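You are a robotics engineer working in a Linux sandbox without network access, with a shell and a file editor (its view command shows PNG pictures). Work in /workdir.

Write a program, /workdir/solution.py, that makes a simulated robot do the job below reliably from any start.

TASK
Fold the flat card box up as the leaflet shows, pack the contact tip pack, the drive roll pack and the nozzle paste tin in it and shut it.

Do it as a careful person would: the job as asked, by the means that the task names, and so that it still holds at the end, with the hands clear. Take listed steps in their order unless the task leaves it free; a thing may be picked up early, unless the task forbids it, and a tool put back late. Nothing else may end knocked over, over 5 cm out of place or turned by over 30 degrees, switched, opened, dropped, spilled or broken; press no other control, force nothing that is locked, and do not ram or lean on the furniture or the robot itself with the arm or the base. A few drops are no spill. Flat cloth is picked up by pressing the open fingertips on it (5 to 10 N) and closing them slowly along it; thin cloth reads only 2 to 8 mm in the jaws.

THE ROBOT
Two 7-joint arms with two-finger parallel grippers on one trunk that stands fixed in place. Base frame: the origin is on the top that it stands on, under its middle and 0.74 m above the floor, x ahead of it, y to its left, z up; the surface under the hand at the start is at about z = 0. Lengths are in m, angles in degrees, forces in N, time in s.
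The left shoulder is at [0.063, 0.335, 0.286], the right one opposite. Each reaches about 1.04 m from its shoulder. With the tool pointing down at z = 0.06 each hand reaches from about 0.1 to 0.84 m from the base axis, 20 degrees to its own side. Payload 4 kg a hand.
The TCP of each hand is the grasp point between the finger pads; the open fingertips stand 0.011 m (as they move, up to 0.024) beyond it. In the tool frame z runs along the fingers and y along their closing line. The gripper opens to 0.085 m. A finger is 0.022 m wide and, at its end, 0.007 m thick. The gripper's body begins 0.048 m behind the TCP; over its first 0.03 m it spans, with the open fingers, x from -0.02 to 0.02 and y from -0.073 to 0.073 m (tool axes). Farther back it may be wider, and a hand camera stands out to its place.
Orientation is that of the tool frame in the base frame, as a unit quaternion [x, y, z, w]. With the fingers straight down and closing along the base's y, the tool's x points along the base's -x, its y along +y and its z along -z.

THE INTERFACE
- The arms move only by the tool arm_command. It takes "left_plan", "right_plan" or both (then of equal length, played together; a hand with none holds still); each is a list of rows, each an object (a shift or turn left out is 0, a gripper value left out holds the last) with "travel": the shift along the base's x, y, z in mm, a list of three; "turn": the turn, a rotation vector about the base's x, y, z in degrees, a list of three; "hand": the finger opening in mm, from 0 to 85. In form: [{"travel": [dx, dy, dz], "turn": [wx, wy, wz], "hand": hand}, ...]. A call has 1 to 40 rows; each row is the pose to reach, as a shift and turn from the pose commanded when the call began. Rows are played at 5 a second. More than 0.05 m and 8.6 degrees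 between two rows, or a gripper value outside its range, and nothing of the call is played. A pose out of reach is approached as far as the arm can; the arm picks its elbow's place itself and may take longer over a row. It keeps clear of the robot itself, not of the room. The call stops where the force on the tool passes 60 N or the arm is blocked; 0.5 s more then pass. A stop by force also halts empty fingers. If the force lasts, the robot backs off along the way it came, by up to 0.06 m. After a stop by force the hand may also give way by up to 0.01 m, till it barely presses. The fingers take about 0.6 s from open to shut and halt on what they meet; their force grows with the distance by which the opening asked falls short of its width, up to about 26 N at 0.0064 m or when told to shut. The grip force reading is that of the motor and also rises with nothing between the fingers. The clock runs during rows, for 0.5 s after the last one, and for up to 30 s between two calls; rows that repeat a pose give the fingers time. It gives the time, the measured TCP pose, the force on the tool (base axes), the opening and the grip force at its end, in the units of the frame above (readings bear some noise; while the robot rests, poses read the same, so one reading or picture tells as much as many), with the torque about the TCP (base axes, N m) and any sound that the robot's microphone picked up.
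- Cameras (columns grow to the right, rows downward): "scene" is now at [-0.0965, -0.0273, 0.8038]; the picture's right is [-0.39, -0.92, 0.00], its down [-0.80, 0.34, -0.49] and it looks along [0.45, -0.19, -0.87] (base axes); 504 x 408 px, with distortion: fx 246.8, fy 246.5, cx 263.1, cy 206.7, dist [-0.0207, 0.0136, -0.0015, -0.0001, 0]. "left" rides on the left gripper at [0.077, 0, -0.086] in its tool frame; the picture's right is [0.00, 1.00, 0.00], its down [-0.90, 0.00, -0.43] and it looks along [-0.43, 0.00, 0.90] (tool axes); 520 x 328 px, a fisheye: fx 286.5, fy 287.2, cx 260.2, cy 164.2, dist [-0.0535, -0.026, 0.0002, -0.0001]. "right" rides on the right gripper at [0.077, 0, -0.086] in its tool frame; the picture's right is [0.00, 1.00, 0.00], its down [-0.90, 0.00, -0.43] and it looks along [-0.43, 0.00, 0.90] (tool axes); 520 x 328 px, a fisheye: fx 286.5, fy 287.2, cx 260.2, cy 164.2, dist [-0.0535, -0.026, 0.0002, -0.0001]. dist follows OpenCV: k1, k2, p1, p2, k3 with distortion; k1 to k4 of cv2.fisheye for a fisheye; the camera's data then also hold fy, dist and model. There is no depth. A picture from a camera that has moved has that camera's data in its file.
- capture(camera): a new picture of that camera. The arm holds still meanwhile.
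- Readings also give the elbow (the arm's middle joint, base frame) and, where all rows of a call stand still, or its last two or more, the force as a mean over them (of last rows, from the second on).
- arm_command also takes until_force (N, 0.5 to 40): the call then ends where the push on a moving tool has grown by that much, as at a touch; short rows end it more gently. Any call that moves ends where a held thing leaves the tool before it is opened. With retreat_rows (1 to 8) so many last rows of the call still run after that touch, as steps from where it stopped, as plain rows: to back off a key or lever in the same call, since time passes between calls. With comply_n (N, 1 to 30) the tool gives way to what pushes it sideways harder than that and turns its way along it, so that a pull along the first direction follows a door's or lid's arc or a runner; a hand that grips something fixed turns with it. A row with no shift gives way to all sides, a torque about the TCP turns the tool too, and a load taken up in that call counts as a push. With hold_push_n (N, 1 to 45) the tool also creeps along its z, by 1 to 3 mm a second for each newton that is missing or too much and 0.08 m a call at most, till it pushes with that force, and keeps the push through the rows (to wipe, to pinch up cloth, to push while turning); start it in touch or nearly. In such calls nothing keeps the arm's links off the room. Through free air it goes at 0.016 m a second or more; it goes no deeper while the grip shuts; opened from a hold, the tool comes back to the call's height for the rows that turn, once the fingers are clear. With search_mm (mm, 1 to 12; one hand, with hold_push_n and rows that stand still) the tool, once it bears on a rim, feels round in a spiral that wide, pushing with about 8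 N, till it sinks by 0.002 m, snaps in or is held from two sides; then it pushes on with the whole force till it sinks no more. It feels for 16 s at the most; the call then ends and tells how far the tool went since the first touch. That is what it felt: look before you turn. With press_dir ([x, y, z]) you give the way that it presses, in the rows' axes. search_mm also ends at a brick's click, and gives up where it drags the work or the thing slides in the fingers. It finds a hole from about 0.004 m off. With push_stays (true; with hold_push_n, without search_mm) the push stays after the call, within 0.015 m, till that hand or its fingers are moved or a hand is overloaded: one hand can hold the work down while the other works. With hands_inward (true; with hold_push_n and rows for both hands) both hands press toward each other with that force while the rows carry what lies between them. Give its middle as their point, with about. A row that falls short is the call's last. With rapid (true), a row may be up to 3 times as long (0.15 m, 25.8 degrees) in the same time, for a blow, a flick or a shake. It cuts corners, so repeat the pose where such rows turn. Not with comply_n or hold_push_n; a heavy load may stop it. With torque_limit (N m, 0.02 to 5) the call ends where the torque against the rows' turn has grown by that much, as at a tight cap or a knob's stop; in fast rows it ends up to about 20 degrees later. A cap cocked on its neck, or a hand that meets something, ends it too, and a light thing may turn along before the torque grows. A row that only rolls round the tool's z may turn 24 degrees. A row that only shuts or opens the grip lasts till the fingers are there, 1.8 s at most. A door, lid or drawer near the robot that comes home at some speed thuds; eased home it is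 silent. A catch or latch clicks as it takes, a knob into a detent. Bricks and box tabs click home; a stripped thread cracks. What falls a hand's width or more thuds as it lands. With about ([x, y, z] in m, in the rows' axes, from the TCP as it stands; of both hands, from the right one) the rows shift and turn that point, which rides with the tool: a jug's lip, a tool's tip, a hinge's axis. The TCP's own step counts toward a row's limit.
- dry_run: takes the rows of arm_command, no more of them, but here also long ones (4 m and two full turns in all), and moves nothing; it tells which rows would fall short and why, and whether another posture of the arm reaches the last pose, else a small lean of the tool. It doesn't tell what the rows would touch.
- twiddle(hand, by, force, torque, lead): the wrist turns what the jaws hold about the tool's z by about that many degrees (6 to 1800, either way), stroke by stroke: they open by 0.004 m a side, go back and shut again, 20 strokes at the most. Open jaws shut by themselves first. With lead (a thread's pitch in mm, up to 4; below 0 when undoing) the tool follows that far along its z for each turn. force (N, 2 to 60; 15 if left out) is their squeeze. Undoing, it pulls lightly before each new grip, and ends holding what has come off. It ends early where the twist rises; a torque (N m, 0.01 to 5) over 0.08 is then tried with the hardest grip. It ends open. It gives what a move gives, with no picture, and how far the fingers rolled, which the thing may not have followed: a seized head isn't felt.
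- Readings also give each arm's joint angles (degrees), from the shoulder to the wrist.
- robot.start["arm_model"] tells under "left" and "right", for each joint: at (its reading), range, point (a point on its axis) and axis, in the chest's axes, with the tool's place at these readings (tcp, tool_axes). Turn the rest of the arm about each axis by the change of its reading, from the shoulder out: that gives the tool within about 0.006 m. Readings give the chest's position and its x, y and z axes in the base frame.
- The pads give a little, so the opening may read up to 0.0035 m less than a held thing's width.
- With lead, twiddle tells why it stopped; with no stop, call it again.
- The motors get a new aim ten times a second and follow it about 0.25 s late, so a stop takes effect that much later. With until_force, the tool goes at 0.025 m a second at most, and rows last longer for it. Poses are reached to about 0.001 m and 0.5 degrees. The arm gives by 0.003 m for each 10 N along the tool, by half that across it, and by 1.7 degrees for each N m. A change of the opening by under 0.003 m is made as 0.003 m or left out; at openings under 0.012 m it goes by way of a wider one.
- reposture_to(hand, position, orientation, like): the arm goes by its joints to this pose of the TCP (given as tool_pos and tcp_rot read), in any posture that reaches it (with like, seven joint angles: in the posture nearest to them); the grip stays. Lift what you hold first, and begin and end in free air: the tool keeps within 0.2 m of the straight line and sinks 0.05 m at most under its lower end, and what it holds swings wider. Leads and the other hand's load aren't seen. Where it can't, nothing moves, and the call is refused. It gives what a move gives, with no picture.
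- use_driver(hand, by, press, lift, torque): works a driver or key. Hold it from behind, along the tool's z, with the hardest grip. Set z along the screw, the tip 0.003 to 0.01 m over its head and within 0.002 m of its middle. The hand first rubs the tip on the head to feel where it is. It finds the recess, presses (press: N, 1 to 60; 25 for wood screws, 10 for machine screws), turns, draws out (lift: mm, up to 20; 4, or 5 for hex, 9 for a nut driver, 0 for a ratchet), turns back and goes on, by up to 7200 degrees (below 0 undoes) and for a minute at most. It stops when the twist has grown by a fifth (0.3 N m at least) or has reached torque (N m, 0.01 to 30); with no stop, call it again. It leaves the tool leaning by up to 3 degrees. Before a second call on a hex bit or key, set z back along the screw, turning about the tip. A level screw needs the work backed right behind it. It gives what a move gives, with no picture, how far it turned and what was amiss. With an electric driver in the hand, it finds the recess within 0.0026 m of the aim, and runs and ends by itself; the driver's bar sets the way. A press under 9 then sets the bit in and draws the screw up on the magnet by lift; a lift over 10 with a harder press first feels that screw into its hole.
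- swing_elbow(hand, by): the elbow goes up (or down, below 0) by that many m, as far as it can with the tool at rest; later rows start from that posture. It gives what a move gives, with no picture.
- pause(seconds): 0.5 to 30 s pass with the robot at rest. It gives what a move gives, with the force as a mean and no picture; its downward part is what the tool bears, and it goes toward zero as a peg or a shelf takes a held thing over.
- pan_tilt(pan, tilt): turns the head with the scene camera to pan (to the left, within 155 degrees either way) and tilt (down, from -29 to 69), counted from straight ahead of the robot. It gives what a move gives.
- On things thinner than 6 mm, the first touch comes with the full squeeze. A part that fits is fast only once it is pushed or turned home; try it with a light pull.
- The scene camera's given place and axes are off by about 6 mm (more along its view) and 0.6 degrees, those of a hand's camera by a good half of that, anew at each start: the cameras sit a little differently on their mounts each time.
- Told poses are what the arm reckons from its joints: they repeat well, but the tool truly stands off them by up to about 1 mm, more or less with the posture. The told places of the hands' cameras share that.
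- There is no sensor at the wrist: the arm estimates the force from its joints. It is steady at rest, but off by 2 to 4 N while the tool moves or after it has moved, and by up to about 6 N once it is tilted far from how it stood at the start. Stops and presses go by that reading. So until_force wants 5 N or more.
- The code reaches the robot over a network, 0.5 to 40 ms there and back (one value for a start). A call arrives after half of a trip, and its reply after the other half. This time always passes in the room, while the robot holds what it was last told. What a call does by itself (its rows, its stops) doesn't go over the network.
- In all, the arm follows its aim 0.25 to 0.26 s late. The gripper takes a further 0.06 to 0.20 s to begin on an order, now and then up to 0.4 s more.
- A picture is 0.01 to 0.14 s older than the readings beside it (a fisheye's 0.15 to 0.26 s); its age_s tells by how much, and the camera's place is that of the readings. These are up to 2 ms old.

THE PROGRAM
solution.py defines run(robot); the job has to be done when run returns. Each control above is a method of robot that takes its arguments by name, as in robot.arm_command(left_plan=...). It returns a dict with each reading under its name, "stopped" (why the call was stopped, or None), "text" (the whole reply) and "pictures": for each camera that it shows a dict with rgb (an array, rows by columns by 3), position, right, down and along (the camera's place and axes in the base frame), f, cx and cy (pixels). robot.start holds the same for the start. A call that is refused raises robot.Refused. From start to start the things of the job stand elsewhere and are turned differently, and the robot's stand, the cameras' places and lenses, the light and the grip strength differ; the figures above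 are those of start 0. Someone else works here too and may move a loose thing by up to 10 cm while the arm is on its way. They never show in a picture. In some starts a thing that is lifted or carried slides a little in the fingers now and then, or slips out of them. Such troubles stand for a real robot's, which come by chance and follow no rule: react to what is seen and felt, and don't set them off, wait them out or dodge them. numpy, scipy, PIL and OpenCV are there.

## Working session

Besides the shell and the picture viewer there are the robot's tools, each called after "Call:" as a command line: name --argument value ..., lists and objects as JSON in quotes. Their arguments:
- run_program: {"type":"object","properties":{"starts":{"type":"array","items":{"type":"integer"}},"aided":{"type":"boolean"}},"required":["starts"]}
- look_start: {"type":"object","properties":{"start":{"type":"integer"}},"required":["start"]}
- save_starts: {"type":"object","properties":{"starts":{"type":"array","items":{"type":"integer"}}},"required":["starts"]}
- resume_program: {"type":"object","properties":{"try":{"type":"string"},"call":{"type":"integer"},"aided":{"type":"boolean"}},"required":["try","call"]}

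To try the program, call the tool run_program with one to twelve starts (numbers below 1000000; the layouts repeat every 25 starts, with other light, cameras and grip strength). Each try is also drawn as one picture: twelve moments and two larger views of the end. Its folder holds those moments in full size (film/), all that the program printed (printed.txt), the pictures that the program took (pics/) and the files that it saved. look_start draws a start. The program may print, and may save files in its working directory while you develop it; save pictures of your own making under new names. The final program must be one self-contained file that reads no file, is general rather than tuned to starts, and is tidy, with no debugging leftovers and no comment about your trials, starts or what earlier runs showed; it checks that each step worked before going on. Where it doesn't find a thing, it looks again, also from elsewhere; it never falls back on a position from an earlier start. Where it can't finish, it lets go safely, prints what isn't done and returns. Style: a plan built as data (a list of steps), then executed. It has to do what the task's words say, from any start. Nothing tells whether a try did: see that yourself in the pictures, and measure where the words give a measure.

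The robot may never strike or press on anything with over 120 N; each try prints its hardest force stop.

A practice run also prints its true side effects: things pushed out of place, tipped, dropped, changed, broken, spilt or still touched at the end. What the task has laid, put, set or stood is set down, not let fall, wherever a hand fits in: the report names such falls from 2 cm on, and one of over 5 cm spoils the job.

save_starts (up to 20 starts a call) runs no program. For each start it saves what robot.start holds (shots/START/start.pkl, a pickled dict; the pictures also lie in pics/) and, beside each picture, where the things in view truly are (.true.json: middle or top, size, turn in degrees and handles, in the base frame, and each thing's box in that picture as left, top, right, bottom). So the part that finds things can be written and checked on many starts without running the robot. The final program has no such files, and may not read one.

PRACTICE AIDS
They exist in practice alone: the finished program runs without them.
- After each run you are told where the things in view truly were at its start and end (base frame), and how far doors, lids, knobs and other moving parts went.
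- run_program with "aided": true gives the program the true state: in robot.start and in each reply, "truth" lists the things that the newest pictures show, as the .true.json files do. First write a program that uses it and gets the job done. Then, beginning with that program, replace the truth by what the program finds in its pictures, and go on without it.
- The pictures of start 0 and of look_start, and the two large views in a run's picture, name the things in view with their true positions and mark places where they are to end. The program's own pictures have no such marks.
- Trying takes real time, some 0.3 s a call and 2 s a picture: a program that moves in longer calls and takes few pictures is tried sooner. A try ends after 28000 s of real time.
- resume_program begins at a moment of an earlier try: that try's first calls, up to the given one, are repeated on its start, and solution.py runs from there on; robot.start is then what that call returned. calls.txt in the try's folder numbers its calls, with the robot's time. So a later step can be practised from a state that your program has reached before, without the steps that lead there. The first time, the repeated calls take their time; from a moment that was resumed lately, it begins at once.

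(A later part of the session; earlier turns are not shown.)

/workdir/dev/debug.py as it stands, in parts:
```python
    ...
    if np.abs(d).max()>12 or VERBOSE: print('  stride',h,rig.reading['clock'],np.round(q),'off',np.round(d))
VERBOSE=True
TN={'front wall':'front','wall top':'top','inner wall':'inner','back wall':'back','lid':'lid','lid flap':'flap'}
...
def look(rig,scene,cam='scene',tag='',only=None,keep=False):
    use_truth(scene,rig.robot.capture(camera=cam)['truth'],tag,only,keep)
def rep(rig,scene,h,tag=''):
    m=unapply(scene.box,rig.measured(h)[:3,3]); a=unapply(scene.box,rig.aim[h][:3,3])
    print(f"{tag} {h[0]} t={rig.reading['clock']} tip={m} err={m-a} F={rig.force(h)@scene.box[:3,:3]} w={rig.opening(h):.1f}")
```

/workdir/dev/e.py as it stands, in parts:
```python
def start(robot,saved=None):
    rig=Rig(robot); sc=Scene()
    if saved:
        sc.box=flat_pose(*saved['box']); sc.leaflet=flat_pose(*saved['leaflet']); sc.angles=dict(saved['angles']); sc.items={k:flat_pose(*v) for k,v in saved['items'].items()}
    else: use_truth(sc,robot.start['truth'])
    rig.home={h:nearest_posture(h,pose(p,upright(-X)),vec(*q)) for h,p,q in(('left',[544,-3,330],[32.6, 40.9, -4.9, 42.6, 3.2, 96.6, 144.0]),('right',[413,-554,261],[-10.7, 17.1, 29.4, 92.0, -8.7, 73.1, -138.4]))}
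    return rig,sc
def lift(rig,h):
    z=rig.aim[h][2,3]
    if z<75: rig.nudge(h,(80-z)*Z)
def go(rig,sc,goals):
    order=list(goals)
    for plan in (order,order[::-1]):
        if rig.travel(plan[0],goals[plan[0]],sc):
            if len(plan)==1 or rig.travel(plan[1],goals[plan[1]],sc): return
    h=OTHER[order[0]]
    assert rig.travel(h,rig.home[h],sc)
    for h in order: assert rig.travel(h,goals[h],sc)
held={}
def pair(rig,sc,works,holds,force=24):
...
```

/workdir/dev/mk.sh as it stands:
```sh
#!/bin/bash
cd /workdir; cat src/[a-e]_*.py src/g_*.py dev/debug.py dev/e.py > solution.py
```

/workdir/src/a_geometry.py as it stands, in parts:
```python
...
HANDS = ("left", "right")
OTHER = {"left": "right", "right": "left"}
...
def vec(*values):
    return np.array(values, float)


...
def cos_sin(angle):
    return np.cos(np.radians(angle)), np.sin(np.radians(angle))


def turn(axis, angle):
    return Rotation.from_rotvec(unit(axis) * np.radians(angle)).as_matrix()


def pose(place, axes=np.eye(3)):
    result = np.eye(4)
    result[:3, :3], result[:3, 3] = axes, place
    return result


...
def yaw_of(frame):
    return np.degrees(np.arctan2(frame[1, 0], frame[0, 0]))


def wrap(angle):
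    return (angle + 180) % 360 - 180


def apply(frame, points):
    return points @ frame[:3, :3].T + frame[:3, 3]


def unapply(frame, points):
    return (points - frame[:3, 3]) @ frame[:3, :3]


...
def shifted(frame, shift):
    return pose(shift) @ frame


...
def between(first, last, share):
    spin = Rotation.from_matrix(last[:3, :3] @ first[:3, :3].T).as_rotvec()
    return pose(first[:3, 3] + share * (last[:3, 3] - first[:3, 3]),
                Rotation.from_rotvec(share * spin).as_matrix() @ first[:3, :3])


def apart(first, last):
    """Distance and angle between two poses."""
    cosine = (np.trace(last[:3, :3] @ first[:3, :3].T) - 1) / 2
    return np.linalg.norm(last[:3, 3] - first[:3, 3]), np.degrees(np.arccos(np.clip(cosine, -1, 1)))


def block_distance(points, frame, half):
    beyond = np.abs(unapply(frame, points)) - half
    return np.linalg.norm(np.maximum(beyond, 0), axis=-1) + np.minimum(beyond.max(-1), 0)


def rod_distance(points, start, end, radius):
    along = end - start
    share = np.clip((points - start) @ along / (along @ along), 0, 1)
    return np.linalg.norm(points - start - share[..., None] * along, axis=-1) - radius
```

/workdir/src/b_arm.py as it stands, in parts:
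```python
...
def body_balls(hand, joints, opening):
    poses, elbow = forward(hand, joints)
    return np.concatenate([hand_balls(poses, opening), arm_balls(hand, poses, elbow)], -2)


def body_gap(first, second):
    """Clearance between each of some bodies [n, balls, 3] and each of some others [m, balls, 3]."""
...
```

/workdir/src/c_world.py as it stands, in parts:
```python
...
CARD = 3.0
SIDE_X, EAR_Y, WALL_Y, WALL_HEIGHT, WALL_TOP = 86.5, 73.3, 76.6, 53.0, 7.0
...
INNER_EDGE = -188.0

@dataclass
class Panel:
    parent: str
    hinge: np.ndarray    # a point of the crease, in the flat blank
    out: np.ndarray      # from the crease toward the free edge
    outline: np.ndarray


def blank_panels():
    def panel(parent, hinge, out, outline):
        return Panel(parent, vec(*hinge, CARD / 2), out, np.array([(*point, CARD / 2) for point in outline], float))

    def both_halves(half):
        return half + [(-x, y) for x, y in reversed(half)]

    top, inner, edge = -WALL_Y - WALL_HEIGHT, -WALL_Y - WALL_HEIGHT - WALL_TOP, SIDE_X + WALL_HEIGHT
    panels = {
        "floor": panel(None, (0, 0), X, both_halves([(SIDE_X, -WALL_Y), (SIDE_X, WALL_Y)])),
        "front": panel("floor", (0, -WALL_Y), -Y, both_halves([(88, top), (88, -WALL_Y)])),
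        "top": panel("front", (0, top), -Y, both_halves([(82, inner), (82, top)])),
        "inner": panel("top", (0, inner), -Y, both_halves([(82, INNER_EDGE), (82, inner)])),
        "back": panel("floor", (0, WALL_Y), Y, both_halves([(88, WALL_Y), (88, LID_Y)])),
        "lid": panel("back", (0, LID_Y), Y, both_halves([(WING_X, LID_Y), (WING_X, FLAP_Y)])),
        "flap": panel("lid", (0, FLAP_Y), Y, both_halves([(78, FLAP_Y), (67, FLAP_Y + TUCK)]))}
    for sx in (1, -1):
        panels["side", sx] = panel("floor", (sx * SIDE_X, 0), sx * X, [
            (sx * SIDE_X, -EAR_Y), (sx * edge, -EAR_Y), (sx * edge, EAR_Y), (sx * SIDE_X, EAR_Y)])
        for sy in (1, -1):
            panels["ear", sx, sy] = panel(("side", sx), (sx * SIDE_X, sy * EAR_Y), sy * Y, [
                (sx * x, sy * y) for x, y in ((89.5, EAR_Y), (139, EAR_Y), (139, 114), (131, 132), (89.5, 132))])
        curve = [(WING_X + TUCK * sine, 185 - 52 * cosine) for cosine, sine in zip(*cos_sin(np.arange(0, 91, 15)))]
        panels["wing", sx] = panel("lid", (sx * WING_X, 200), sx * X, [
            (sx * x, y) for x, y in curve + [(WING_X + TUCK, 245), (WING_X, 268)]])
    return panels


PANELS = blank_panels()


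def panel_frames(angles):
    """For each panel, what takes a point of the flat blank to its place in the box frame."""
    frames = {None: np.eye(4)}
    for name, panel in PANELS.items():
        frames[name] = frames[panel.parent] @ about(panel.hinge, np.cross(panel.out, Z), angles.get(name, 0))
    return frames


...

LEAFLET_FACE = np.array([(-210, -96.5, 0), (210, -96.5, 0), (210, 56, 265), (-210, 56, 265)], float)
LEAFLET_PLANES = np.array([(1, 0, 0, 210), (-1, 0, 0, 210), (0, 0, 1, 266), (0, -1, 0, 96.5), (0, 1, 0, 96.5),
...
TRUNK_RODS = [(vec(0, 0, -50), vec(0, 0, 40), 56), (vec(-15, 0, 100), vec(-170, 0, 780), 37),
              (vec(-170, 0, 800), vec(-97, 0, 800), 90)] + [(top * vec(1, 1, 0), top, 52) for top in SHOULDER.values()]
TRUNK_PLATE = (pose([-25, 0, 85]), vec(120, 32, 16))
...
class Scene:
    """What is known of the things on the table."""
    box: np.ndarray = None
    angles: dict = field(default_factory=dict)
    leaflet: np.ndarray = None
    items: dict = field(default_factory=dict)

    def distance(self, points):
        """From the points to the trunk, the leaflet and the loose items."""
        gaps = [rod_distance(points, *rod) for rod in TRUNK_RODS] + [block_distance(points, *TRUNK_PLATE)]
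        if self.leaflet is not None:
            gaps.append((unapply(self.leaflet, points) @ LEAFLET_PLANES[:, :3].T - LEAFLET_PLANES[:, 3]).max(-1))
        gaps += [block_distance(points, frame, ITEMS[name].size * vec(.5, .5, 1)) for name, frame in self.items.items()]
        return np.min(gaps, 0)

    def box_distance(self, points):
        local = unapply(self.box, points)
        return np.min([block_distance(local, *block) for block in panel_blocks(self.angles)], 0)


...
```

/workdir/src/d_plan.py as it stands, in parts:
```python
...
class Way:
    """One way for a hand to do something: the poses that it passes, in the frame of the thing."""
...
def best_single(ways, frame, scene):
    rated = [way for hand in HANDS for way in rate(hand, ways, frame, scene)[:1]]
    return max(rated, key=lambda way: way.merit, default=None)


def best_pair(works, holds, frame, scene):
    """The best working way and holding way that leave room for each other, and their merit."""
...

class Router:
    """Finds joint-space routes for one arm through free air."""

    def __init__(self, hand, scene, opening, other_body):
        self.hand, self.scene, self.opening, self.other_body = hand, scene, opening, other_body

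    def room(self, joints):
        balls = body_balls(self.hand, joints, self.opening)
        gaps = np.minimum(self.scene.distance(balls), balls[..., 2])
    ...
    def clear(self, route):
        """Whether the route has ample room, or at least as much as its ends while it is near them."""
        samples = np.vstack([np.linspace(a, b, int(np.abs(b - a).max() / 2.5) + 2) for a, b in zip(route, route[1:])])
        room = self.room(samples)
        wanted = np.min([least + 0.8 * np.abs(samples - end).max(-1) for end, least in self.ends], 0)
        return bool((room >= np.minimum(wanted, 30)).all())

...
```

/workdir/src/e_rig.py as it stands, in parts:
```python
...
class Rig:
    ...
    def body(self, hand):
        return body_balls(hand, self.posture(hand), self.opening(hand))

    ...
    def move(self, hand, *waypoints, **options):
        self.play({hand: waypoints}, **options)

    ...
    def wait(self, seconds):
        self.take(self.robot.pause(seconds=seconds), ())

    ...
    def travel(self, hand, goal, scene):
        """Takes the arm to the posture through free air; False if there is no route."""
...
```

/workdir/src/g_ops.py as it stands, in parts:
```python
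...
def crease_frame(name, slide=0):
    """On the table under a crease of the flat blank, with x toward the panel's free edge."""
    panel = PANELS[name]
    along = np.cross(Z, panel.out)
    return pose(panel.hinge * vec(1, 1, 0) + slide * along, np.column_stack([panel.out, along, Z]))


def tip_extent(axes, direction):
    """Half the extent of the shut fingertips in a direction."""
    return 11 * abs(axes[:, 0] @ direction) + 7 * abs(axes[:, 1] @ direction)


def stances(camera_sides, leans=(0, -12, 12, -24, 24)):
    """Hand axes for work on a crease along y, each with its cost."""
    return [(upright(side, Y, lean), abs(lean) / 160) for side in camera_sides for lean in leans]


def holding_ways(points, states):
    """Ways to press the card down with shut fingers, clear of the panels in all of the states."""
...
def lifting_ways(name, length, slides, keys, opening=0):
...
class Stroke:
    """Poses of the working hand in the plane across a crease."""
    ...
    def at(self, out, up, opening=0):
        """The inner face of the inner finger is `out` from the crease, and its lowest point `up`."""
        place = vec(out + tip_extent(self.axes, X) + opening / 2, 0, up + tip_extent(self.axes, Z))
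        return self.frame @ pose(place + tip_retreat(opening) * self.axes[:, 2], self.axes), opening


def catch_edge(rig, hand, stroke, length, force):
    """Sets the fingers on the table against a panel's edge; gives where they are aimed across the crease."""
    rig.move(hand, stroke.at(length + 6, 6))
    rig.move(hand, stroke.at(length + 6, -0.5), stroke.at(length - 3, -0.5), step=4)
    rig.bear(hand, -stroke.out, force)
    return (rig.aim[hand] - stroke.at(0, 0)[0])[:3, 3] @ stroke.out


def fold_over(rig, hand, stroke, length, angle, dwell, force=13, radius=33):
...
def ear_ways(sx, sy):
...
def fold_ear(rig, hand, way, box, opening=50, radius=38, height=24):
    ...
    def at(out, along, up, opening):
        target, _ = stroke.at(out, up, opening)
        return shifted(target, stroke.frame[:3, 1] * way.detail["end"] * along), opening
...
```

```bash
cd /workdir; python3 - <<'EOF'
p='src/c_world.py'; s=open(p).read()
s=s.replace('''LEAFLET_FACE =''','''def card_points(angles, spacing=14):
    """Points along the outlines of all panels, in the box frame."""
    frames, points = panel_frames(angles), []
    for name, panel in PANELS.items():
        for a, b in zip(panel.outline, np.roll(panel.outline, -1, 0)):
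            points.append(apply(frames[name], np.linspace(a, b, int(np.linalg.norm(b - a) / spacing) + 1, endpoint=False)))
    return np.vstack(points)


LEAFLET_FACE =''')
s=s.replace('''    items: dict = field(default_factory=dict)

    def distance(self, points):
        """From the points to the trunk, the leaflet and the loose items."""
        gaps = [rod_distance(points, *rod) for rod in TRUNK_RODS] + [block_distance(points, *TRUNK_PLATE)]
''','''    items: dict = field(default_factory=dict)
    table: np.ndarray = None    # edges as rows of outward normal and offset

    def inset(self, points):
        """How far inside the table's edges the points are."""
        return (self.table[:, 2] - points[..., :2] @ self.table[:, :2].T).min(-1)

    def distance(self, points, card=False):
        """From the points to the trunk, the leaflet and the loose items. Flat card slides under the trunk."""
        gaps = [rod_distance(points, *rod) for rod in TRUNK_RODS] + [block_distance(points, *TRUNK_PLATE)]
        if card:
            gaps = [np.where(points[..., 2] < CARD, 99, np.min(gaps, 0))]
''')
open(p,'w').write(s)
p='src/d_plan.py'; s=open(p).read()
s=s.replace('''class Router:''','''@dataclass
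class Job:
    """A piece of work on the box: its ways, the holds that go with it and the shapes that the box takes."""
    works: list
    holds: list
    states: list

    def __post_init__(self):
        self.card = np.unique(np.vstack([card_points(angles, 20) for angles in self.states]).round(1), axis=0)

    def choose(self, box, scene):
        if scene.distance(apply(box, self.card), card=True).min() < 5:
            return None, None, -9
        if self.holds:
            return best_pair(self.works, self.holds, box, scene)
        work = best_single(self.works, box, scene)
        return work, None, work.merit if work else -9


GOOD, FAIR = 0.45, 0.1
FOOTING = np.array([(-55, -50, 0), (55, -50, 0), (-55, 50, 0), (55, 50, 0), (0, 100, 0)], float)


def placed(frames, points):
    return points @ np.swapaxes(frames[:, :3, :3], 1, 2) + frames[:, None, :3, 3]


def find_slide(goal, grips, scene):
    """The best way to slide the box straight to the goal by one of the grips, if there is one."""
    distance, angle = apart(scene.box, goal)
    frames = np.array([between(scene.box, goal, share) for share in np.linspace(0, 1, int(distance / 15 + angle / 4) + 2)])
    room = scene.distance(placed(frames, card_points(scene.angles)), card=True).min(1)
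    inset = scene.inset(placed(frames, FOOTING)).min(1)
    if room.min() < min(room[0] - 1, 8) or inset.min() < min(inset[0] - 1, 10):
        return None
    keys = [between(scene.box, goal, share) for share in np.linspace(0, 1, int(angle / 30) + 3)]
    ways = [replace(grip, poses=np.array([keys[0] @ grip.poses[0]] + [key @ grip.poses[1] for key in keys]
                                         + [keys[-1] @ grip.poses[0]]), detail={**grip.detail, "grip": grip.poses[1]})
            for grip in grips]
    return best_single(ways, np.eye(4), scene)


def find_station(jobs, grips, scene, budget=260):
    """A place within one slide where the first of the jobs, and as many of the next as may be, can be done."""
    steps = np.array(list(product(np.arange(-300, 301, 25), np.arange(-300, 301, 25), np.arange(-60, 61, 10))), float)
    effort = np.hypot(steps[:, 0], steps[:, 1]) + 2.5 * np.abs(steps[:, 2])
    frames = np.array([pose(scene.box[:3, 3] + vec(x, y, 0), turn(Z, yaw) @ scene.box[:3, :3]) for x, y, yaw in steps[np.argsort(effort)]])
    frames = frames[scene.inset(placed(frames, FOOTING)).min(1) > 15]
    for points in (jobs[0].card[::9], jobs[0].card):
        frames = frames[scene.distance(placed(frames, points), card=True).min(1) > 12]
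    best, best_worth, tried = None, 0, 0
    for frame in frames[np.unique(np.linspace(0, 1, budget) ** 1.5 * (len(frames) - 1)).astype(int)] if len(frames) else []:
        worth = 0
        for job in jobs:
            merit = job.choose(frame, scene)[2]
            if merit < (GOOD if worth else FAIR):
                break
            worth += min(merit + 0.3, 1)
        slide = find_slide(frame, grips, scene) if worth > best_worth + 0.05 else None
        if slide and slide.merit > FAIR:
            best, best_worth = (frame, slide), worth
            if worth > 0.9 * len(jobs):
                break
    return best


class Router:''')
open(p,'w').write(s)
p='src/g_ops.py'; s=open(p).read()
s+='''def pinching_ways(walls):
    """Ways to take hold of a raised wall from above."""
    ways = []
    for name, slide, (axes, cost) in product(walls, (0, -25, 25), stances((Y, -Y), (0, -15, 15, -30, 30))):
        grip = crease_frame(name, slide) @ pose([-3.5 * (name == "front"), 0, 22 + tip_extent(axes, Z)], axes)
        ways.append(Way(np.array([shifted(grip, 62 * Z), grip]), 45, cost + abs(slide) / 500))
    return ways


def roll_front(rig, hand, stroke, peek):
    reach = catch_edge(rig, hand, stroke, -INNER_EDGE - WALL_Y, 8)
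    rig.move(hand, *[stroke.at(56.5 + (reach - 56.5) * cosine, (reach - 56.5) * sine)
                     for cosine, sine in zip(*cos_sin(np.arange(5, 56, 5)))], step=8)
    peek()
    rig.move(hand, stroke.at(68, 58), stroke.at(45, 78), step=8)
    peek()
    rig.move(hand, stroke.at(20, 88), stroke.at(-8, 88), step=8)
    peek()
    rig.move(hand, stroke.at(-8, 88, 28), stroke.at(-8, 88, 56), stroke.at(-25, 82, 56), stroke.at(-36, 70, 56), stroke.at(-40, 58, 56), step=8)
    peek()
    rig.move(hand, stroke.at(-40, 44, 56), step=5)
    peek()
    rig.move(hand, stroke.at(-40, 42, 46), stroke.at(-40, 40, 36), stroke.at(-38, 28, 34), step=5)
    peek()
    rig.move(hand, stroke.at(-28, 24, 26), stroke.at(-20, 22, 18), step=5)
    peek()
    rig.move(hand, stroke.at(-10.5, 20, 0), stroke.at(-10.5, 20, 0), step=5)
    peek()
    rig.move(hand, stroke.at(-25.5, 20, 30), stroke.at(-25.5, 20, 30), stroke.at(-25.5, 85, 30))
    peek()


'''
open(p,'w').write(s)
p='dev/e.py'; s=open(p).read()
s=s[:s.index('def run')]
s=s.replace("    rig.home=","    sc.table=np.array([[-.7071,-.7071,250],[.7071,-.7071,1000]]) if abs(yaw_of(sc.box))<120 or saved else np.array([[1,0,300.],[0,1,700]])\n    rig.home=")
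s+='''
def slide(rig,sc,goal,w):
    print('slide',w.hand,round(w.merit,2),unapply(sc.box,goal[:3,3]),round(wrap(yaw_of(goal)-yaw_of(sc.box))))
    for x in HANDS: lift(rig,x)
    held.clear(); o=OTHER[w.hand]
    if body_gap(body_balls(w.hand,w.joints,45),rig.body(o)[None]).min()<30: assert rig.travel(o,rig.home[o],sc)
    go(rig,sc,{w.hand:w.joints[0]}); g=w.detail['grip']; h=w.hand
    rig.move(h,(w.poses[0],45),w.poses[0],w.poses[1]); rig.grip(h,0)
    rig.move(h,*[between(sc.box,goal,t)@g for t in np.linspace(0,1,9)[1:]],step=15)
    rig.grip(h,30); rig.move(h,w.poses[-1]); sc.box=goal
    look(rig,sc,h,'slid')
def ready(rig,sc,jobs,walls):
    if jobs[0].choose(sc.box,sc)[2]<GOOD and walls:
        r=find_station(jobs,pinching_ways(walls),sc)
        if r: slide(rig,sc,*r)
    return pair(rig,sc,jobs[0].works,jobs[0].holds)
def dump(sc):
    f=lambda T:[round(float(v),1) for v in(T[0,3],T[1,3],yaw_of(T))]
    print('SAVED',dict(box=f(sc.box),leaflet=f(sc.leaflet),angles={k:round(v) for k,v in sc.angles.items() if abs(v)>2},items={k:f(v) for k,v in sc.items.items()}))
def tray_jobs():
    pts=list(product((-50,-25,0,25,50),(-45,0,45))); A={}; jobs=[]
    for sx in(1,-1):
        n=('side',sx); st=[{**A,n:a} for a in(0,45,90,115,140)]
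        jobs.append((n,Job(lifting_ways(n,53,(0,-30,30),[(10,35),(-22,22),(30,80)]),holding_ways(pts,st),st))); A[n]=80
    for sx,sy in product((-1,1),(1,-1)):
        n=('ear',sx,sy); st=[{**A,n:a} for a in(0,45,90,130,170)]
        jobs.append((n,Job(ear_ways(sx,sy),holding_ways(pts,st),st))); A[n]=90
    st=[{**A,'front':a,'top':b,'inner':b} for a,b in((0,0),(45,10),(90,0),(90,25),(90,45),(90,70))]
    jobs.append(('front',Job(lifting_ways('front',111.4,(0,-15,15),[(60,70),(20,88),(-12,58),(-3,22),(-3,85)],56),holding_ways(pts,st),st)))
    return jobs
def run(robot):
    rig,sc=start(robot); jobs=tray_jobs()
    for i,(n,job) in enumerate(jobs):
        if n=='front': dump(sc)
        w=ready(rig,sc,[j for _,j in jobs[i:]],[k for k in(('side',1),('side',-1)) if sc.angles.get(k,0)>50])
        if n[0]=='side':
            fold_over(rig,w.hand,Stroke(w,sc.box),53,150,6); look(rig,sc,w.hand,'side'); sc.angles[n]=80
        elif n[0]=='ear':
            fold_ear(rig,w.hand,w,sc.box); rig.wait(.5); look(rig,sc,w.hand,'ear'); sc.angles[n]=90
        else:
            def peek(): rep(rig,sc,w.hand); look(rig,sc,w.hand,keep=True,only=['front','top','inner','side','fear'])
            roll_front(rig,w.hand,Stroke(w,sc.box),peek)
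    look(rig,sc)
'''
open(p,'w').write(s)
EOF
dev/mk.sh; python3 dev/mock.py 12 | grep -v 'stride\|look\|tip='
```

```text
pair 0.87 left [153.5  30.    3. ] [ 0.  0. -1.] hold [-50.  -45.    5.3] [ 0.   0.2 -1. ]
slide left 0.87 [0. 0. 0.] 40
pair 0.83 right [-153.5    0.     3. ] [ 0.   0.2 -1. ] hold [50.  45.   5.3] [-0.2  0.  -1. ]
pair keep 0.5 right [-136.5  111.    24. ] [ 0.   0.4 -0.9]
pair keep 0.83 right [-136.5 -111.    24. ] [ 0.   0.2 -1. ]
pair 0.91 left [136.5 111.   24. ] [ 0.  0. -1.] hold [-50.    0.    5.3] [ 0.1  0.1 -1. ]
pair keep 0.79 left [ 136.5 -111.    24. ] [ 0.  -0.2 -1. ]
SAVED {'box': [281.0, -350.0, 79.0], 'leaflet': [491.0, -63.0, -47.0], 'angles': {('ear', 1, -1): 90, ('ear', -1, -1): 90, ('side', 1): 80, ('side', -1): 80, ('ear', 1, 1): 90, ('ear', -1, 1): 90}, 'items': {'contact tip pack': [430.0, -714.0, -146.0], 'drive roll pack': [392.0, -583.0, -179.0], 'nozzle paste tin': [612.0, -626.0, -98.0]}}
pair 0.78 right [ -15. -202.    3.] [ 0.2  0.  -1. ] hold [50.  45.   5.3] [-0.1  0.1 -1. ]
mock ok 107 calls 160 s; cpu 10
```

Call:
run_program --starts '[12]' --aided true

```text
start 12: the program ran to its end; ended at 199 s after 112 calls; force stops 0; side effects: spares box is still touched; picture: runs/022_start12/film.png
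truly, at the start (base frame, m): flat card box middle [0.281, -0.35, 0.002], turned 39.0 degrees; contact tip pack middle [0.43, -0.714, 0.009], turned -146.0 degrees; flat card box inside top [0.28, -0.348, 0.003], turned 39.0 degrees; drive roll pack middle [0.392, -0.583, 0.009], turned -179.0 degrees; nozzle paste tin middle [0.612, -0.626, 0.01], turned -98.0 degrees; leaflet middle [0.491, -0.063, 0.133], turned -47.0 degrees; flat card box inner wall middle [0.383, -0.476, 0.002], turned to -0.0 degrees (shut 90.0, open 0.0); flat card box wall top middle [0.365, -0.453, 0.002], turned to -0.0 degrees (shut 90.0, open 0.0); flat card box front wall middle [0.346, -0.43, 0.002], turned to -0.0 degrees (shut 90.0, open 0.0); flat card box right front ear middle [0.434, -0.358, 0.002], turned to -0.0 degrees (shut 90.0, open 0.0); flat card box left front ear middle [0.258, -0.5, 0.002], turned to -0.0 degrees (shut 90.0, open 0.0); flat card box right side middle [0.369, -0.278, 0.002], turned to -0.0 degrees (shut 90.0, open 0.0); flat card box left side middle [0.193, -0.421, 0.002], turned to -0.0 degrees (shut 90.0, open 0.0); flat card box right back ear middle [0.305, -0.199, 0.002], turned to 0.0 degrees (shut 90.0, open 0.0)
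truly, at the end (base frame, m): flat card box middle [0.285, -0.358, 0.002], turned 82.0 degrees; flat card box inside top [0.283, -0.358, 0.003], turned 82.0 degrees; drive roll pack middle [0.392, -0.583, 0.009], turned -179.0 degrees; flat card box right side middle [0.297, -0.266, 0.027], turned to 76.1 degrees (shut 90.0, open 0.0); flat card box right back ear middle [0.195, -0.254, 0.028], turned to 3.6 degrees (shut 90.0, open 0.0); flat card box back wall middle [0.182, -0.345, 0.002], turned to 0.2 degrees (shut 90.0, open 0.0); flat card box front wall middle [0.387, -0.372, 0.002], turned to 0.4 degrees (shut 90.0, open 0.0); flat card box left front ear middle [0.374, -0.462, 0.028], turned to 3.8 degrees (shut 90.0, open 0.0); flat card box wall top middle [0.417, -0.376, 0.002], turned to -0.3 degrees (shut 90.0, open 0.0); flat card box left side middle [0.272, -0.45, 0.027], turned to 76.2 degrees (shut 90.0, open 0.0); flat card box inner wall middle [0.445, -0.38, 0.008], turned to 14.1 degrees (shut 90.0, open 0.0); flat card box right front ear middle [0.399, -0.281, 0.028], turned to 2.4 degrees (shut 90.0, open 0.0); flat card box left back ear middle [0.171, -0.437, 0.027], turned to -1.2 degrees (shut 90.0, open 0.0); flat card box lid middle [0.085, -0.331, 0.002], turned to -0.1 degrees (shut 90.0, open 0.0); flat card box right lid wing middle [0.096, -0.23, 0.002], turned to 0.5 degrees (shut 90.0, open 0.0); flat card box left lid wing middle [0.068, -0.432, 0.002], turned to 0.5 degrees (shut 90.0, open 0.0)
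truly, parts that move: flat card box inner wall turns from 90 (shut) to 0 (open) degrees: -0 at the start, -0 to 32.4 on the way, 14.1 at the end; flat card box wall top turns from 90 (shut) to 0 (open) degrees: -0 at the start, -0.3 to 15.2 on the way, -0.3 at the end; flat card box front wall turns from 90 (shut) to 0 (open) degrees: -0 at the start, -4.8 to 1.9 on the way, 0.4 at the end; flat card box right front ear turns from 90 (shut) to 0 (open) degrees: -0 at the start, -3.3 to 12.6 on the way, 2.4 at the end; flat card box left front ear turns from 90 (shut) to 0 (open) degrees: -0 at the start, -11.7 to 3.8 on the way, 3.8 at the end; flat card box right side turns from 90 (shut) to 0 (open) degrees: -0 at the start, -0 to 136.2 on the way, 76.1 at the end; flat card box left side turns from 90 (shut) to 0 (open) degrees: -0 at the start, -0 to 140.3 on the way, 76.2 at the end; flat card box right back ear turns from 90 (shut) to 0 (open) degrees: 0 at the start, -3.2 to 3.6 on the way, 3.6 at the end
6] -6 tilt 0 Rbear=4 Rside=80
pair keep 0.79 left [ 136.5 -111.    24. ] [ 0.  -0.2 -1. ]
  stride left 146.6 [ 61.  56.   0.  54.  10.  62. 128.] off [-1. -0. -1.  0.  1. -0. -1.]
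  look ear Lfear=4 Lside=76 MOVED [-1.9 17. ] 6 tilt 0 Rbear=4 Rfear=2 Rside=80
SAVED {'box': [284.0, -354.0, 83.0], 'leaflet': [491.0, -63.0, -47.0], 'angles': {('ear', 1, -1): 90, ('ear', -1, -1): 4, ('side', 1): 80, ('side', -1): 76, ('ear', 1, 1): 4}, 'items': {'contact tip pack': [430.0, -714.0, -146.0], 'drive roll pack': [392.0, -583.0, -179.0], 'nozzle paste tin': [612.0, -626.0, -98.0]}}
pair 0.78 right [ -15. -202.    3.] [ 0.2  0.  -1. ] hold [50.  45.   5.3] [-0.1  0.1 -1. ]
  stride left 164.7 [72. 40.  6. 64.  6. 74. -0.] off [-1. -0. -1. -0.  1.  0.  0.]
  stride left 170.4 [  68.   55.    0.   58.  -13.   64. -100.] off [ 0.  0.  1.  0. -1.  0.  1.]
  stride right 173.6 [-18.  32.  -0. 106. -17.  45. -67.] off [ 1. -0.  1.  0. -0.  0.  0.]
 r t=184.6 tip=[ -16.3 -173.3   44.9] err=[-1.3 -4.9  2.2] F=[-0.7 -8.2  2.1] w=0.0
  look  Lfear=4 Lside=76 MOVED [-4.  -0.5] -1 tilt 0 Rfear=2 Rside=76 front=2 inner=32 top=15
 r t=186.8 tip=[ -15.4 -128.3   80.6] err=[-0.4  0.3  0.3] F=[ 0.9 -1.7  1. ] w=0.0
  look  Lfear=4 Lside=76 MOVED [-4.  -0.5] -1 tilt 0 Rfear=2 Rside=76 inner=14
 r t=189.0 tip=[-14.9 -75.9  90.5] err=[ 0.1 -0.3  0.2] F=[ 0.5 -1.8  0.3] w=0.0
  look  Lfear=4 Lside=76 MOVED [-3.8 -1.5] -1 tilt 0 Rfear=2 Rside=76 inner=14
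 r t=192.0 tip=[-13.8 -71.5  55.7] err=[ 0.4  0.1 -0.5] F=[ 0.5 -1.   2.3] w=56.1
  look  Lfear=4 Lside=76 MOVED [-3.8 -1.5] -1 tilt 0 Rfear=2 Rside=76 inner=14
 r t=193.2 tip=[-14.2 -71.1  42.2] err=[-0.   0.5 -0. ] F=[ 0.5 -1.6  0.2] w=56.1
  look  Lfear=4 Lside=76 MOVED [-3.8 -1.5] -1 tilt 0 Rfear=2 Rside=76 inner=14
 r t=195.1 tip=[-14.7 -62.1  29.4] err=[ 0.1  0.5 -0.1] F=[ 0.9 -1.8  1.3] w=33.2
  look  Lfear=4 Lside=76 MOVED [-3.8 -1.5] -1 tilt 0 Rfear=2 Rside=76 inner=14
 r t=196.3 tip=[-14.9 -73.   24.5] err=[ 0.1 -0.4  0. ] F=[ 0.3 -1.   0. ] w=18.1
  look  Lfear=4 Lside=76 MOVED [-3.8 -1.5] -1 tilt 0 Rfear=2 Rside=76 inner=14
 r t=197.3 tip=[-14.9 -73.3  22.4] err=[ 0.1 -0.2  0.1] F=[ 0.7 -1.3  0.8] w=0.0
  look  Lfear=4 Lside=76 MOVED [-3.8 -1.5] -1 tilt 0 Rfear=2 Rside=76 inner=14
 r t=199.2 tip=[-15.5 -73.2  87.3] err=[-0.6 -0.1  0.4] F=[ 0.1 -1.2 -0.3] w=30.0
  look  Lfear=4 Lside=76 MOVED [-3.8 -1.5] -1 tilt 0 Rfear=2 Rside=76 inner=14
  look  Lfear=4 Lside=76 MOVED [-3.8 -1.5] -1 tilt 0 Rbear=4 Rfear=2 Rside=76 inner=14
```

```bash
cd /workdir; head -42 runs/022_start12/printed.txt; awk '{printf "%s:%s%s ", $1,$2,substr($4,1,1)}' runs/022_start12/calls.txt
```

```text
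  look  
pair 0.87 left [153.5  30.    3. ] [ 0.  0. -1.] hold [-50.  -45.    5.3] [ 0.   0.2 -1. ]
  stride right 8.3 [-20.  22.  15. 110. -10.  55. -77.] off [-0. -1. -0.  0.  0. -0. -1.]
  stride right 12.0 [-29.  19.   0. 132.  -7.  40. -16.] off [-1. -0. -1.  0.  0.  0.  0.]
  stride left 16.6 [ 38.  39. -10.  26.  -3. 101.  66.] off [ 0.  0.  1. -1. -1.  0.  0.]
  stride left 21.1 [60. 56.  0. 53. -0. 70. -9.] off [-0. -0. -0.  0.  0. -0. -0.]
  look side MOVED [-2.8 -0.3] 1 tilt 0 Rside=80
slide left 0.87 [0. 0. 0.] 40
  stride left 50.2 [ 64.  49.   0.  54.   1.  77. -14.] off [-0. -0. -0.  0.  0. -0.  0.]
  stride left 51.4 [ 66.  59.  -0.  46.   0.  75. -16.] off [-0.  0. -0. -0.  0.  0. -0.]
  look slid Rside=80
pair 0.83 right [-153.5    0.     3. ] [ 0.   0.2 -1. ] hold [50.  45.   5.3] [-0.2  0.  -1. ]
  stride left 63.1 [ 72.  43.   6.  66.  -7.  67. -97.] off [ 0. -0.  0.  0.  0. -0. -0.]
  stride left 66.3 [  71.   49.   -0.   71.   -8.   50. -146.] off [ 1. -0.  2. -0. -1.  0.  1.]
  stride right 68.8 [-35.  22.   0. 127.   8.  42.  19.] off [-1.  0. -1. -0.  0.  0. -0.]
  look side Lside=82 MOVED [-0.5 -3.1] 1 tilt 0 Rside=80
pair keep 0.63 right [-136.5  111.    24. ] [ 0.   0.4 -0.9]
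  stride right 91.1 [-36.  21.   0. 135.  15.  46.  14.] off [ 0. -0.  1.  0. -0. -0.  0.]
  look ear Lside=82 MOVED [ 3.2 -7.6] 1 tilt 0 Rside=79
pair keep 0.92 right [-136.5 -111.    24. ] [ 0.  0. -1.]
  stride right 100.7 [-26.  14.  -7. 120.   3.  59.  10.] off [ 1.  0.  1. -0.  0.  0.  0.]
  stride right 102.6 [-28.  24.  -0. 118.   0.  37.  20.] off [-1.  0. -0. -0. -0.  0.  1.]
  look ear Lfear=3 Lside=82 MOVED [0.6 3.1] 1 tilt 0 Rside=79
pair 0.91 left [136.5 111.   24. ] [ 0.  0. -1.] hold [-50.    0.    5.3] [ 0.1  0.1 -1. ]
  stride right 115.3 [-18.   6.  -0. 128.  -4.  50.  -6.] off [ 2. -0.  2.  0. -0. -0.  0.]
  stride right 116.7 [-25.  20.  -0. 132.  -8.  40. -20.] off [-1.  0. -0. -0. -0.  0.  1.]
  stride left 123.3 [ 72.  37.   0.  78.  -3.  59. -32.] off [-0.  0. -1. -0.  0.  0. -0.]
  stride left 127.7 [74. 40.  0. 80. -2. 57. 40.] off [ 0.  0.  1. -0. -1.  0.  1.]
  stride left 131.9 [ 76.  43.   0.  81.   0.  56. 111.] off [-2.  0. -3.  0.  3. -0. -2.]
  look ear Lfear=4 Lside=76 MOVED [ -4.2 -14.6] -6 tilt 0 Rbear=4 Rside=80
pair keep 0.79 left [ 136.5 -111.    24. ] [ 0.  -0.2 -1. ]
  stride left 146.6 [ 61.  56.   0.  54.  10.  62. 128.] off [-1. -0. -1.  0.  1. -0. -1.]
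  look ear Lfear=4 Lside=76 MOVED [-1.9 17. ] 6 tilt 0 Rbear=4 Rfear=2 Rside=80
SAVED {'box': [284.0, -354.0, 83.0], 'leaflet': [491.0, -63.0, -47.0], 'angles': {('ear', 1, -1): 90, ('ear', -1, -1): 4, ('side', 1): 80, ('side', -1): 76, ('ear', 1, 1): 4}, 'items': {'contact tip pack': [430.0, -714.0, -146.0], 'drive roll pack': [392.0, -583.0, -179.0], 'nozzle paste tin': [612.0, -626.0, -98.0]}}
pair 0.78 right [ -15. -202.    3.] [ 0.2  0.  -1. ] hold [50.  45.   5.3] [-0.1  0.1 -1. ]
  stride left 164.7 [72. 40.  6. 64.  6. 74. -0.] off [-1. -0. -1. -0.  1.  0.  0.]
  stride left 170.4 [  68.   55.    0.   58.  -13.   64. -100.] off [ 0.  0.  1.  0. -1.  0.  1.]
  stride right 173.6 [-18.  32.  -0. 106. -17.  45. -67.] off [ 1. -0.  1.  0. -0.  0.  0.]
 r t=184.6 tip=[ -16.3 -173.3   44.9] err=[-1.3 -4.9  2.2] F=[-0.7 -8.2  2.1] w=0.0
  look  Lfear=4 Lside=76 MOVED [-4.  -0.5] -1 tilt 0 Rfear=2 Rside=76 front=2 inner=32 top=15
 r t=186.8 tip=[ -15.4 -128.3   80.6] err=[-0.4  0.3  0.3] F=[ 0.9 -1.7  1. ] w=0.0
  look  Lfear=4 Lside=76 MOVED [-4.  -0.5] -1 tilt 0 Rfear=2 Rside=76 inner=14
1:4.5a 2:8.3r 3:12.0r 4:16.6r 5:21.1r 6:22.3a 7:23.4a 8:24.1a 9:24.9a 10:26.0a 11:27.6a 12:28.5a 13:29.4a 14:34.0a 15:40.5p 16:42.6a 17:42.6c 18:49.1a 19:50.2r 20:51.4r 21:53.4a 22:54.5a 23:56.6a 24:57.8a 25:58.9a 26:58.9c 27:60.2a 28:63.1r 29:66.3r 30:68.8r 31:70.0a 32:71.1a 33:72.0a 34:73.0a 35:74.1a 36:75.6a 37:76.6a 38:81.3a 39:87.9p 40:89.8a 41:89.8c 42:91.1r 43:92.5a 44:95.2a 45:96.5a 46:98.1a 47:99.1p 48:99.2c 49:100.7r 50:102.6r 51:103.9a 52:106.6a 53:108.0a 54:109.5a 55:110.6p 56:110.6c 57:112.1a 58:113.2a 59:115.3r 60:116.7r 61:123.3r 62:127.7r 63:131.9r 64:133.1a 65:134.2a 66:134.9a 67:135.7a 68:137.0a 69:140.2a 70:141.6a 71:143.1a 72:144.2p 73:144.2c 74:146.6r 75:148.7a 76:151.4a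 77:152.7a 78:154.3a 79:155.3p 80:155.3c 81:156.6a 82:157.8a 83:164.7r 84:170.4r 85:173.6r 86:174.7a 87:175.8a 88:176.8a 89:177.7a 90:178.8a 91:180.4a 92:181.1a 93:181.9a 94:184.6a 95:184.7c 96:186.8a 97:186.8c 98:189.0a 99:189.0c 100:192.0a 101:192.0c 102:193.2a 103:193.2c 104:195.1a 105:195.2c 106:196.3a 107:196.4c 108:197.3a 109:197.3c 110:199.2a 111:199.3c 112:199.3c 
```

View /workdir/runs/022_start12/film.png

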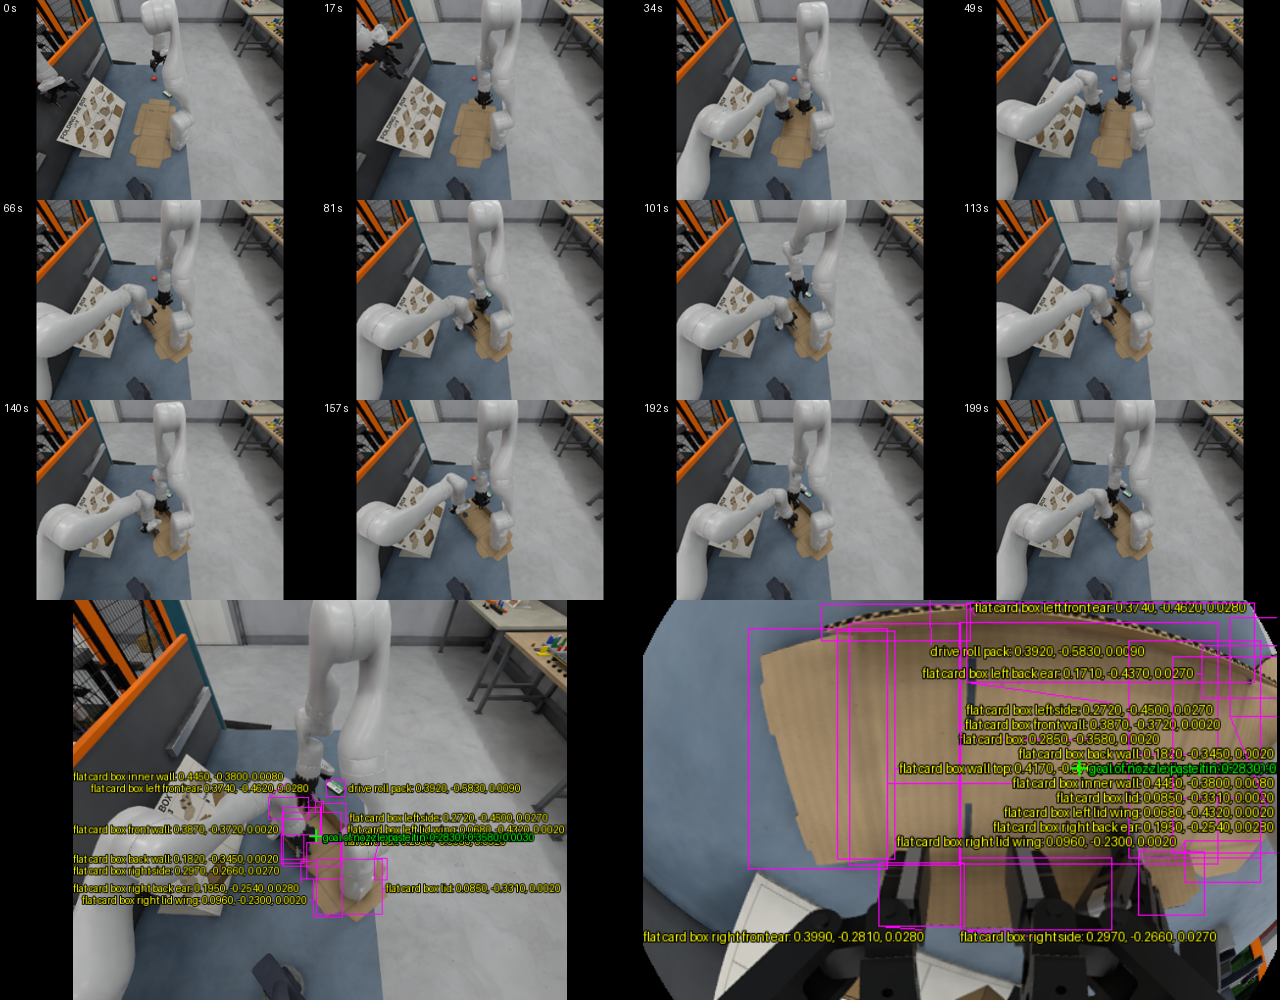

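```bash
cd /workdir; cp dev/e.py dev/base.py; sed -i '/^def run/,$d' dev/base.py; sed -n '/^def run/,$p' dev/e.py > dev/full.py; sed -i 's#dev/debug.py dev/e.py#dev/debug.py dev/base.py dev/e.py#' dev/mk.sh; sed -i 's/VERBOSE=True/VERBOSE=False/' dev/debug.py
cat > dev/e.py <<'EOF'
S={'box': [284.0, -354.0, 80.0], 'leaflet': [491.0, -63.0, -47.0], 'angles': {}, 'items': {'contact tip pack': [430.0, -714.0, -146.0], 'drive roll pack': [392.0, -583.0, -179.0], 'nozzle paste tin': [612.0, -626.0, -98.0]}}
def run(robot):
    rig,sc=start(robot,S); h='left'; look(rig,sc,h); rep(rig,sc,h)
    R=rig.aim[h][:3,:3]
    def at(x,y,z): return pose(apply(sc.box,vec(x+32,y,z)),R)
    for z in (24,):
        for x,y in((88,111),(80,113),(72,115),(64,112),(56,104)):
            rig.move(h,at(x,y,z),step=5); rep(rig,sc,h); look(rig,sc,h,keep=True,only=['R'])
    rig.move(h,at(106,111,24)); look(rig,sc,h,keep=True,only=['R'])
    for z in (8,):
        for x,y in((106,120),(88,120),(80,120),(72,120),(64,115),(56,104)):
            rig.move(h,at(x,y,z),step=5); rep(rig,sc,h); look(rig,sc,h,keep=True,only=['R'])
EOF
dev/mk.sh
```

```text
(no output)
```

Call:
resume_program --try "runs/022_start12" --call 68 --aided true

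```text
start 12: the program ran to its end; ended at 151 s after 25 calls; force stops 0; side effects: spares box is still touched; spares box right back ear is still touched; picture: runs/023_start12/film.png
truly, at the start (base frame, m): flat card box middle [0.281, -0.35, 0.002], turned 39.0 degrees; contact tip pack middle [0.43, -0.714, 0.009], turned -146.0 degrees; flat card box inside top [0.28, -0.348, 0.003], turned 39.0 degrees; drive roll pack middle [0.392, -0.583, 0.009], turned -179.0 degrees; nozzle paste tin middle [0.612, -0.626, 0.01], turned -98.0 degrees; leaflet middle [0.491, -0.063, 0.133], turned -47.0 degrees; flat card box inner wall middle [0.383, -0.476, 0.002], turned to -0.0 degrees (shut 90.0, open 0.0); flat card box wall top middle [0.365, -0.453, 0.002], turned to -0.0 degrees (shut 90.0, open 0.0); flat card box front wall middle [0.346, -0.43, 0.002], turned to -0.0 degrees (shut 90.0, open 0.0); flat card box right front ear middle [0.434, -0.358, 0.002], turned to -0.0 degrees (shut 90.0, open 0.0); flat card box left front ear middle [0.258, -0.5, 0.002], turned to -0.0 degrees (shut 90.0, open 0.0); flat card box right side middle [0.369, -0.278, 0.002], turned to -0.0 degrees (shut 90.0, open 0.0); flat card box left side middle [0.193, -0.421, 0.002], turned to -0.0 degrees (shut 90.0, open 0.0); flat card box right back ear middle [0.305, -0.199, 0.002], turned to 0.0 degrees (shut 90.0, open 0.0)
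truly, at the end (base frame, m): flat card box middle [0.29, -0.352, 0.004], turned 83.0 degrees; contact tip pack middle [0.43, -0.714, 0.009], turned -146.0 degrees; flat card box inside top [0.288, -0.352, 0.006], turned 83.0 degrees; drive roll pack middle [0.392, -0.583, 0.009], turned -179.0 degrees; nozzle paste tin middle [0.612, -0.626, 0.01], turned -98.0 degrees; flat card box right back ear middle [0.198, -0.275, 0.028], turned to 19.5 degrees (shut 90.0, open 0.0); flat card box left side middle [0.281, -0.442, 0.03], turned to 81.9 degrees (shut 90.0, open 0.0); flat card box right lid wing middle [0.099, -0.228, 0.002], turned to 0.5 degrees (shut 90.0, open 0.0); flat card box back wall middle [0.188, -0.341, 0.004], turned to -7.5 degrees (shut 90.0, open 0.0); flat card box left front ear middle [0.383, -0.452, 0.027], turned to 3.4 degrees (shut 90.0, open 0.0); flat card box left back ear middle [0.179, -0.431, 0.034], turned to -1.3 degrees (shut 90.0, open 0.0); flat card box front wall middle [0.393, -0.364, 0.001], turned to 2.0 degrees (shut 90.0, open 0.0); flat card box right side middle [0.299, -0.277, 0.028], turned to 113.9 degrees (shut 90.0, open 0.0); flat card box lid middle [0.09, -0.33, 0.002], turned to 5.6 degrees (shut 90.0, open 0.0); flat card box wall top middle [0.422, -0.368, 0.002], turned to 0.5 degrees (shut 90.0, open 0.0); flat card box right front ear middle [0.401, -0.288, 0.025], turned to -1.4 degrees (shut 90.0, open 0.0)
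truly, parts that move: flat card box inner wall turns from 90 (shut) to 0 (open) degrees: -0 at the start, -0 to 1.2 on the way, 1.2 at the end; flat card box wall top turns from 90 (shut) to 0 (open) degrees: -0 at the start, -0 to 0.7 on the way, 0.5 at the end; flat card box front wall turns from 90 (shut) to 0 (open) degrees: -0 at the start, -0.1 to 2 on the way, 2 at the end; flat card box right front ear turns from 90 (shut) to 0 (open) degrees: -0 at the start, -3.3 to -0 on the way, -1.4 at the end; flat card box left front ear turns from 90 (shut) to 0 (open) degrees: -0 at the start, -11.7 to 3.4 on the way, 3.4 at the end; flat card box right side turns from 90 (shut) to 0 (open) degrees: -0 at the start, -0 to 136.2 on the way, 113.9 at the end; flat card box left side turns from 90 (shut) to 0 (open) degrees: -0 at the start, -0 to 140.3 on the way, 81.9 at the end; flat card box right back ear turns from 90 (shut) to 0 (open) degrees: 0 at the start, -3.2 to 19.5 on the way, 19.5 at the end
  look  Lfear=3 Lside=82 MOVED [ 5.3 -1.1] 3 tilt 0 Rside=79
 l t=137.0 tip=[137.6 111.1  20.4] err=[0. 0. 0.] F=[-0.2  0.1 -0.9] w=50.4
 l t=138.4 tip=[120.1 110.4  24.7] err=[ 0.1 -0.6  0.7] F=[ 2.3 -0.2 -1.1] w=50.4
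  look  Rbear=12 Rside=92
 l t=139.4 tip=[113.3 111.5  24.5] err=[ 1.3 -1.5  0.5] F=[ 4.8  0.2 -0.8] w=50.4
  look  Rbear=14 Rside=98
 l t=140.4 tip=[106.  113.2  24.6] err=[ 2.  -1.8  0.6] F=[ 5.6 -2.7 -1.6] w=50.8
  look  Rbear=14 Rside=101
 l t=141.4 tip=[ 98.1 112.9  23.4] err=[ 2.1  0.9 -0.6] F=[5.6 1.1 0. ] w=51.2
  look  MOVED [0. 0.] 0 tilt 1 Rbear=14 Rside=108
 l t=142.6 tip=[ 90.1 107.9  23.9] err=[ 2.1  3.9 -0.1] F=[ 6.5  5.5 -0.3] w=51.7
  look  MOVED [0. 0.] 0 tilt 1 Rbear=14 Rside=116
  look  Rside=80
 l t=144.9 tip=[138.1 119.3   8.9] err=[ 0.1 -0.7  0.9] F=[ 1.1 -0.5 -1.1] w=50.4
  look  Rside=80
 l t=146.3 tip=[119.5 118.9   9.7] err=[-0.5 -1.1  1.7] F=[ 0.3 -0.3  2.7] w=50.4
  look  Rbear=7 Rside=94
 l t=147.3 tip=[112.6 119.5   9. ] err=[ 0.6 -0.5  1. ] F=[ 0.4  0.3 -1.2] w=50.4
  look  Rbear=16 Rside=96
 l t=148.3 tip=[107.1 119.6   9.2] err=[ 3.1 -0.4  1.2] F=[6.7 0.8 2.3] w=50.0
  look  Rbear=19 Rside=98
 l t=149.3 tip=[ 99.4 119.1   9.3] err=[3.4 4.1 1.3] F=[8.4 5.5 1.9] w=50.4
  look  MOVED [-1.  -0.1] 1 tilt 1 Rbear=19 Rside=107
 l t=150.5 tip=[ 91.  113.2   8.9] err=[3.  9.2 0.9] F=[ 9.4 10.9  2.9] w=51.2
  look  MOVED [-2.5 -4.3] 0 tilt 2 Rbear=20 Rside=114
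```

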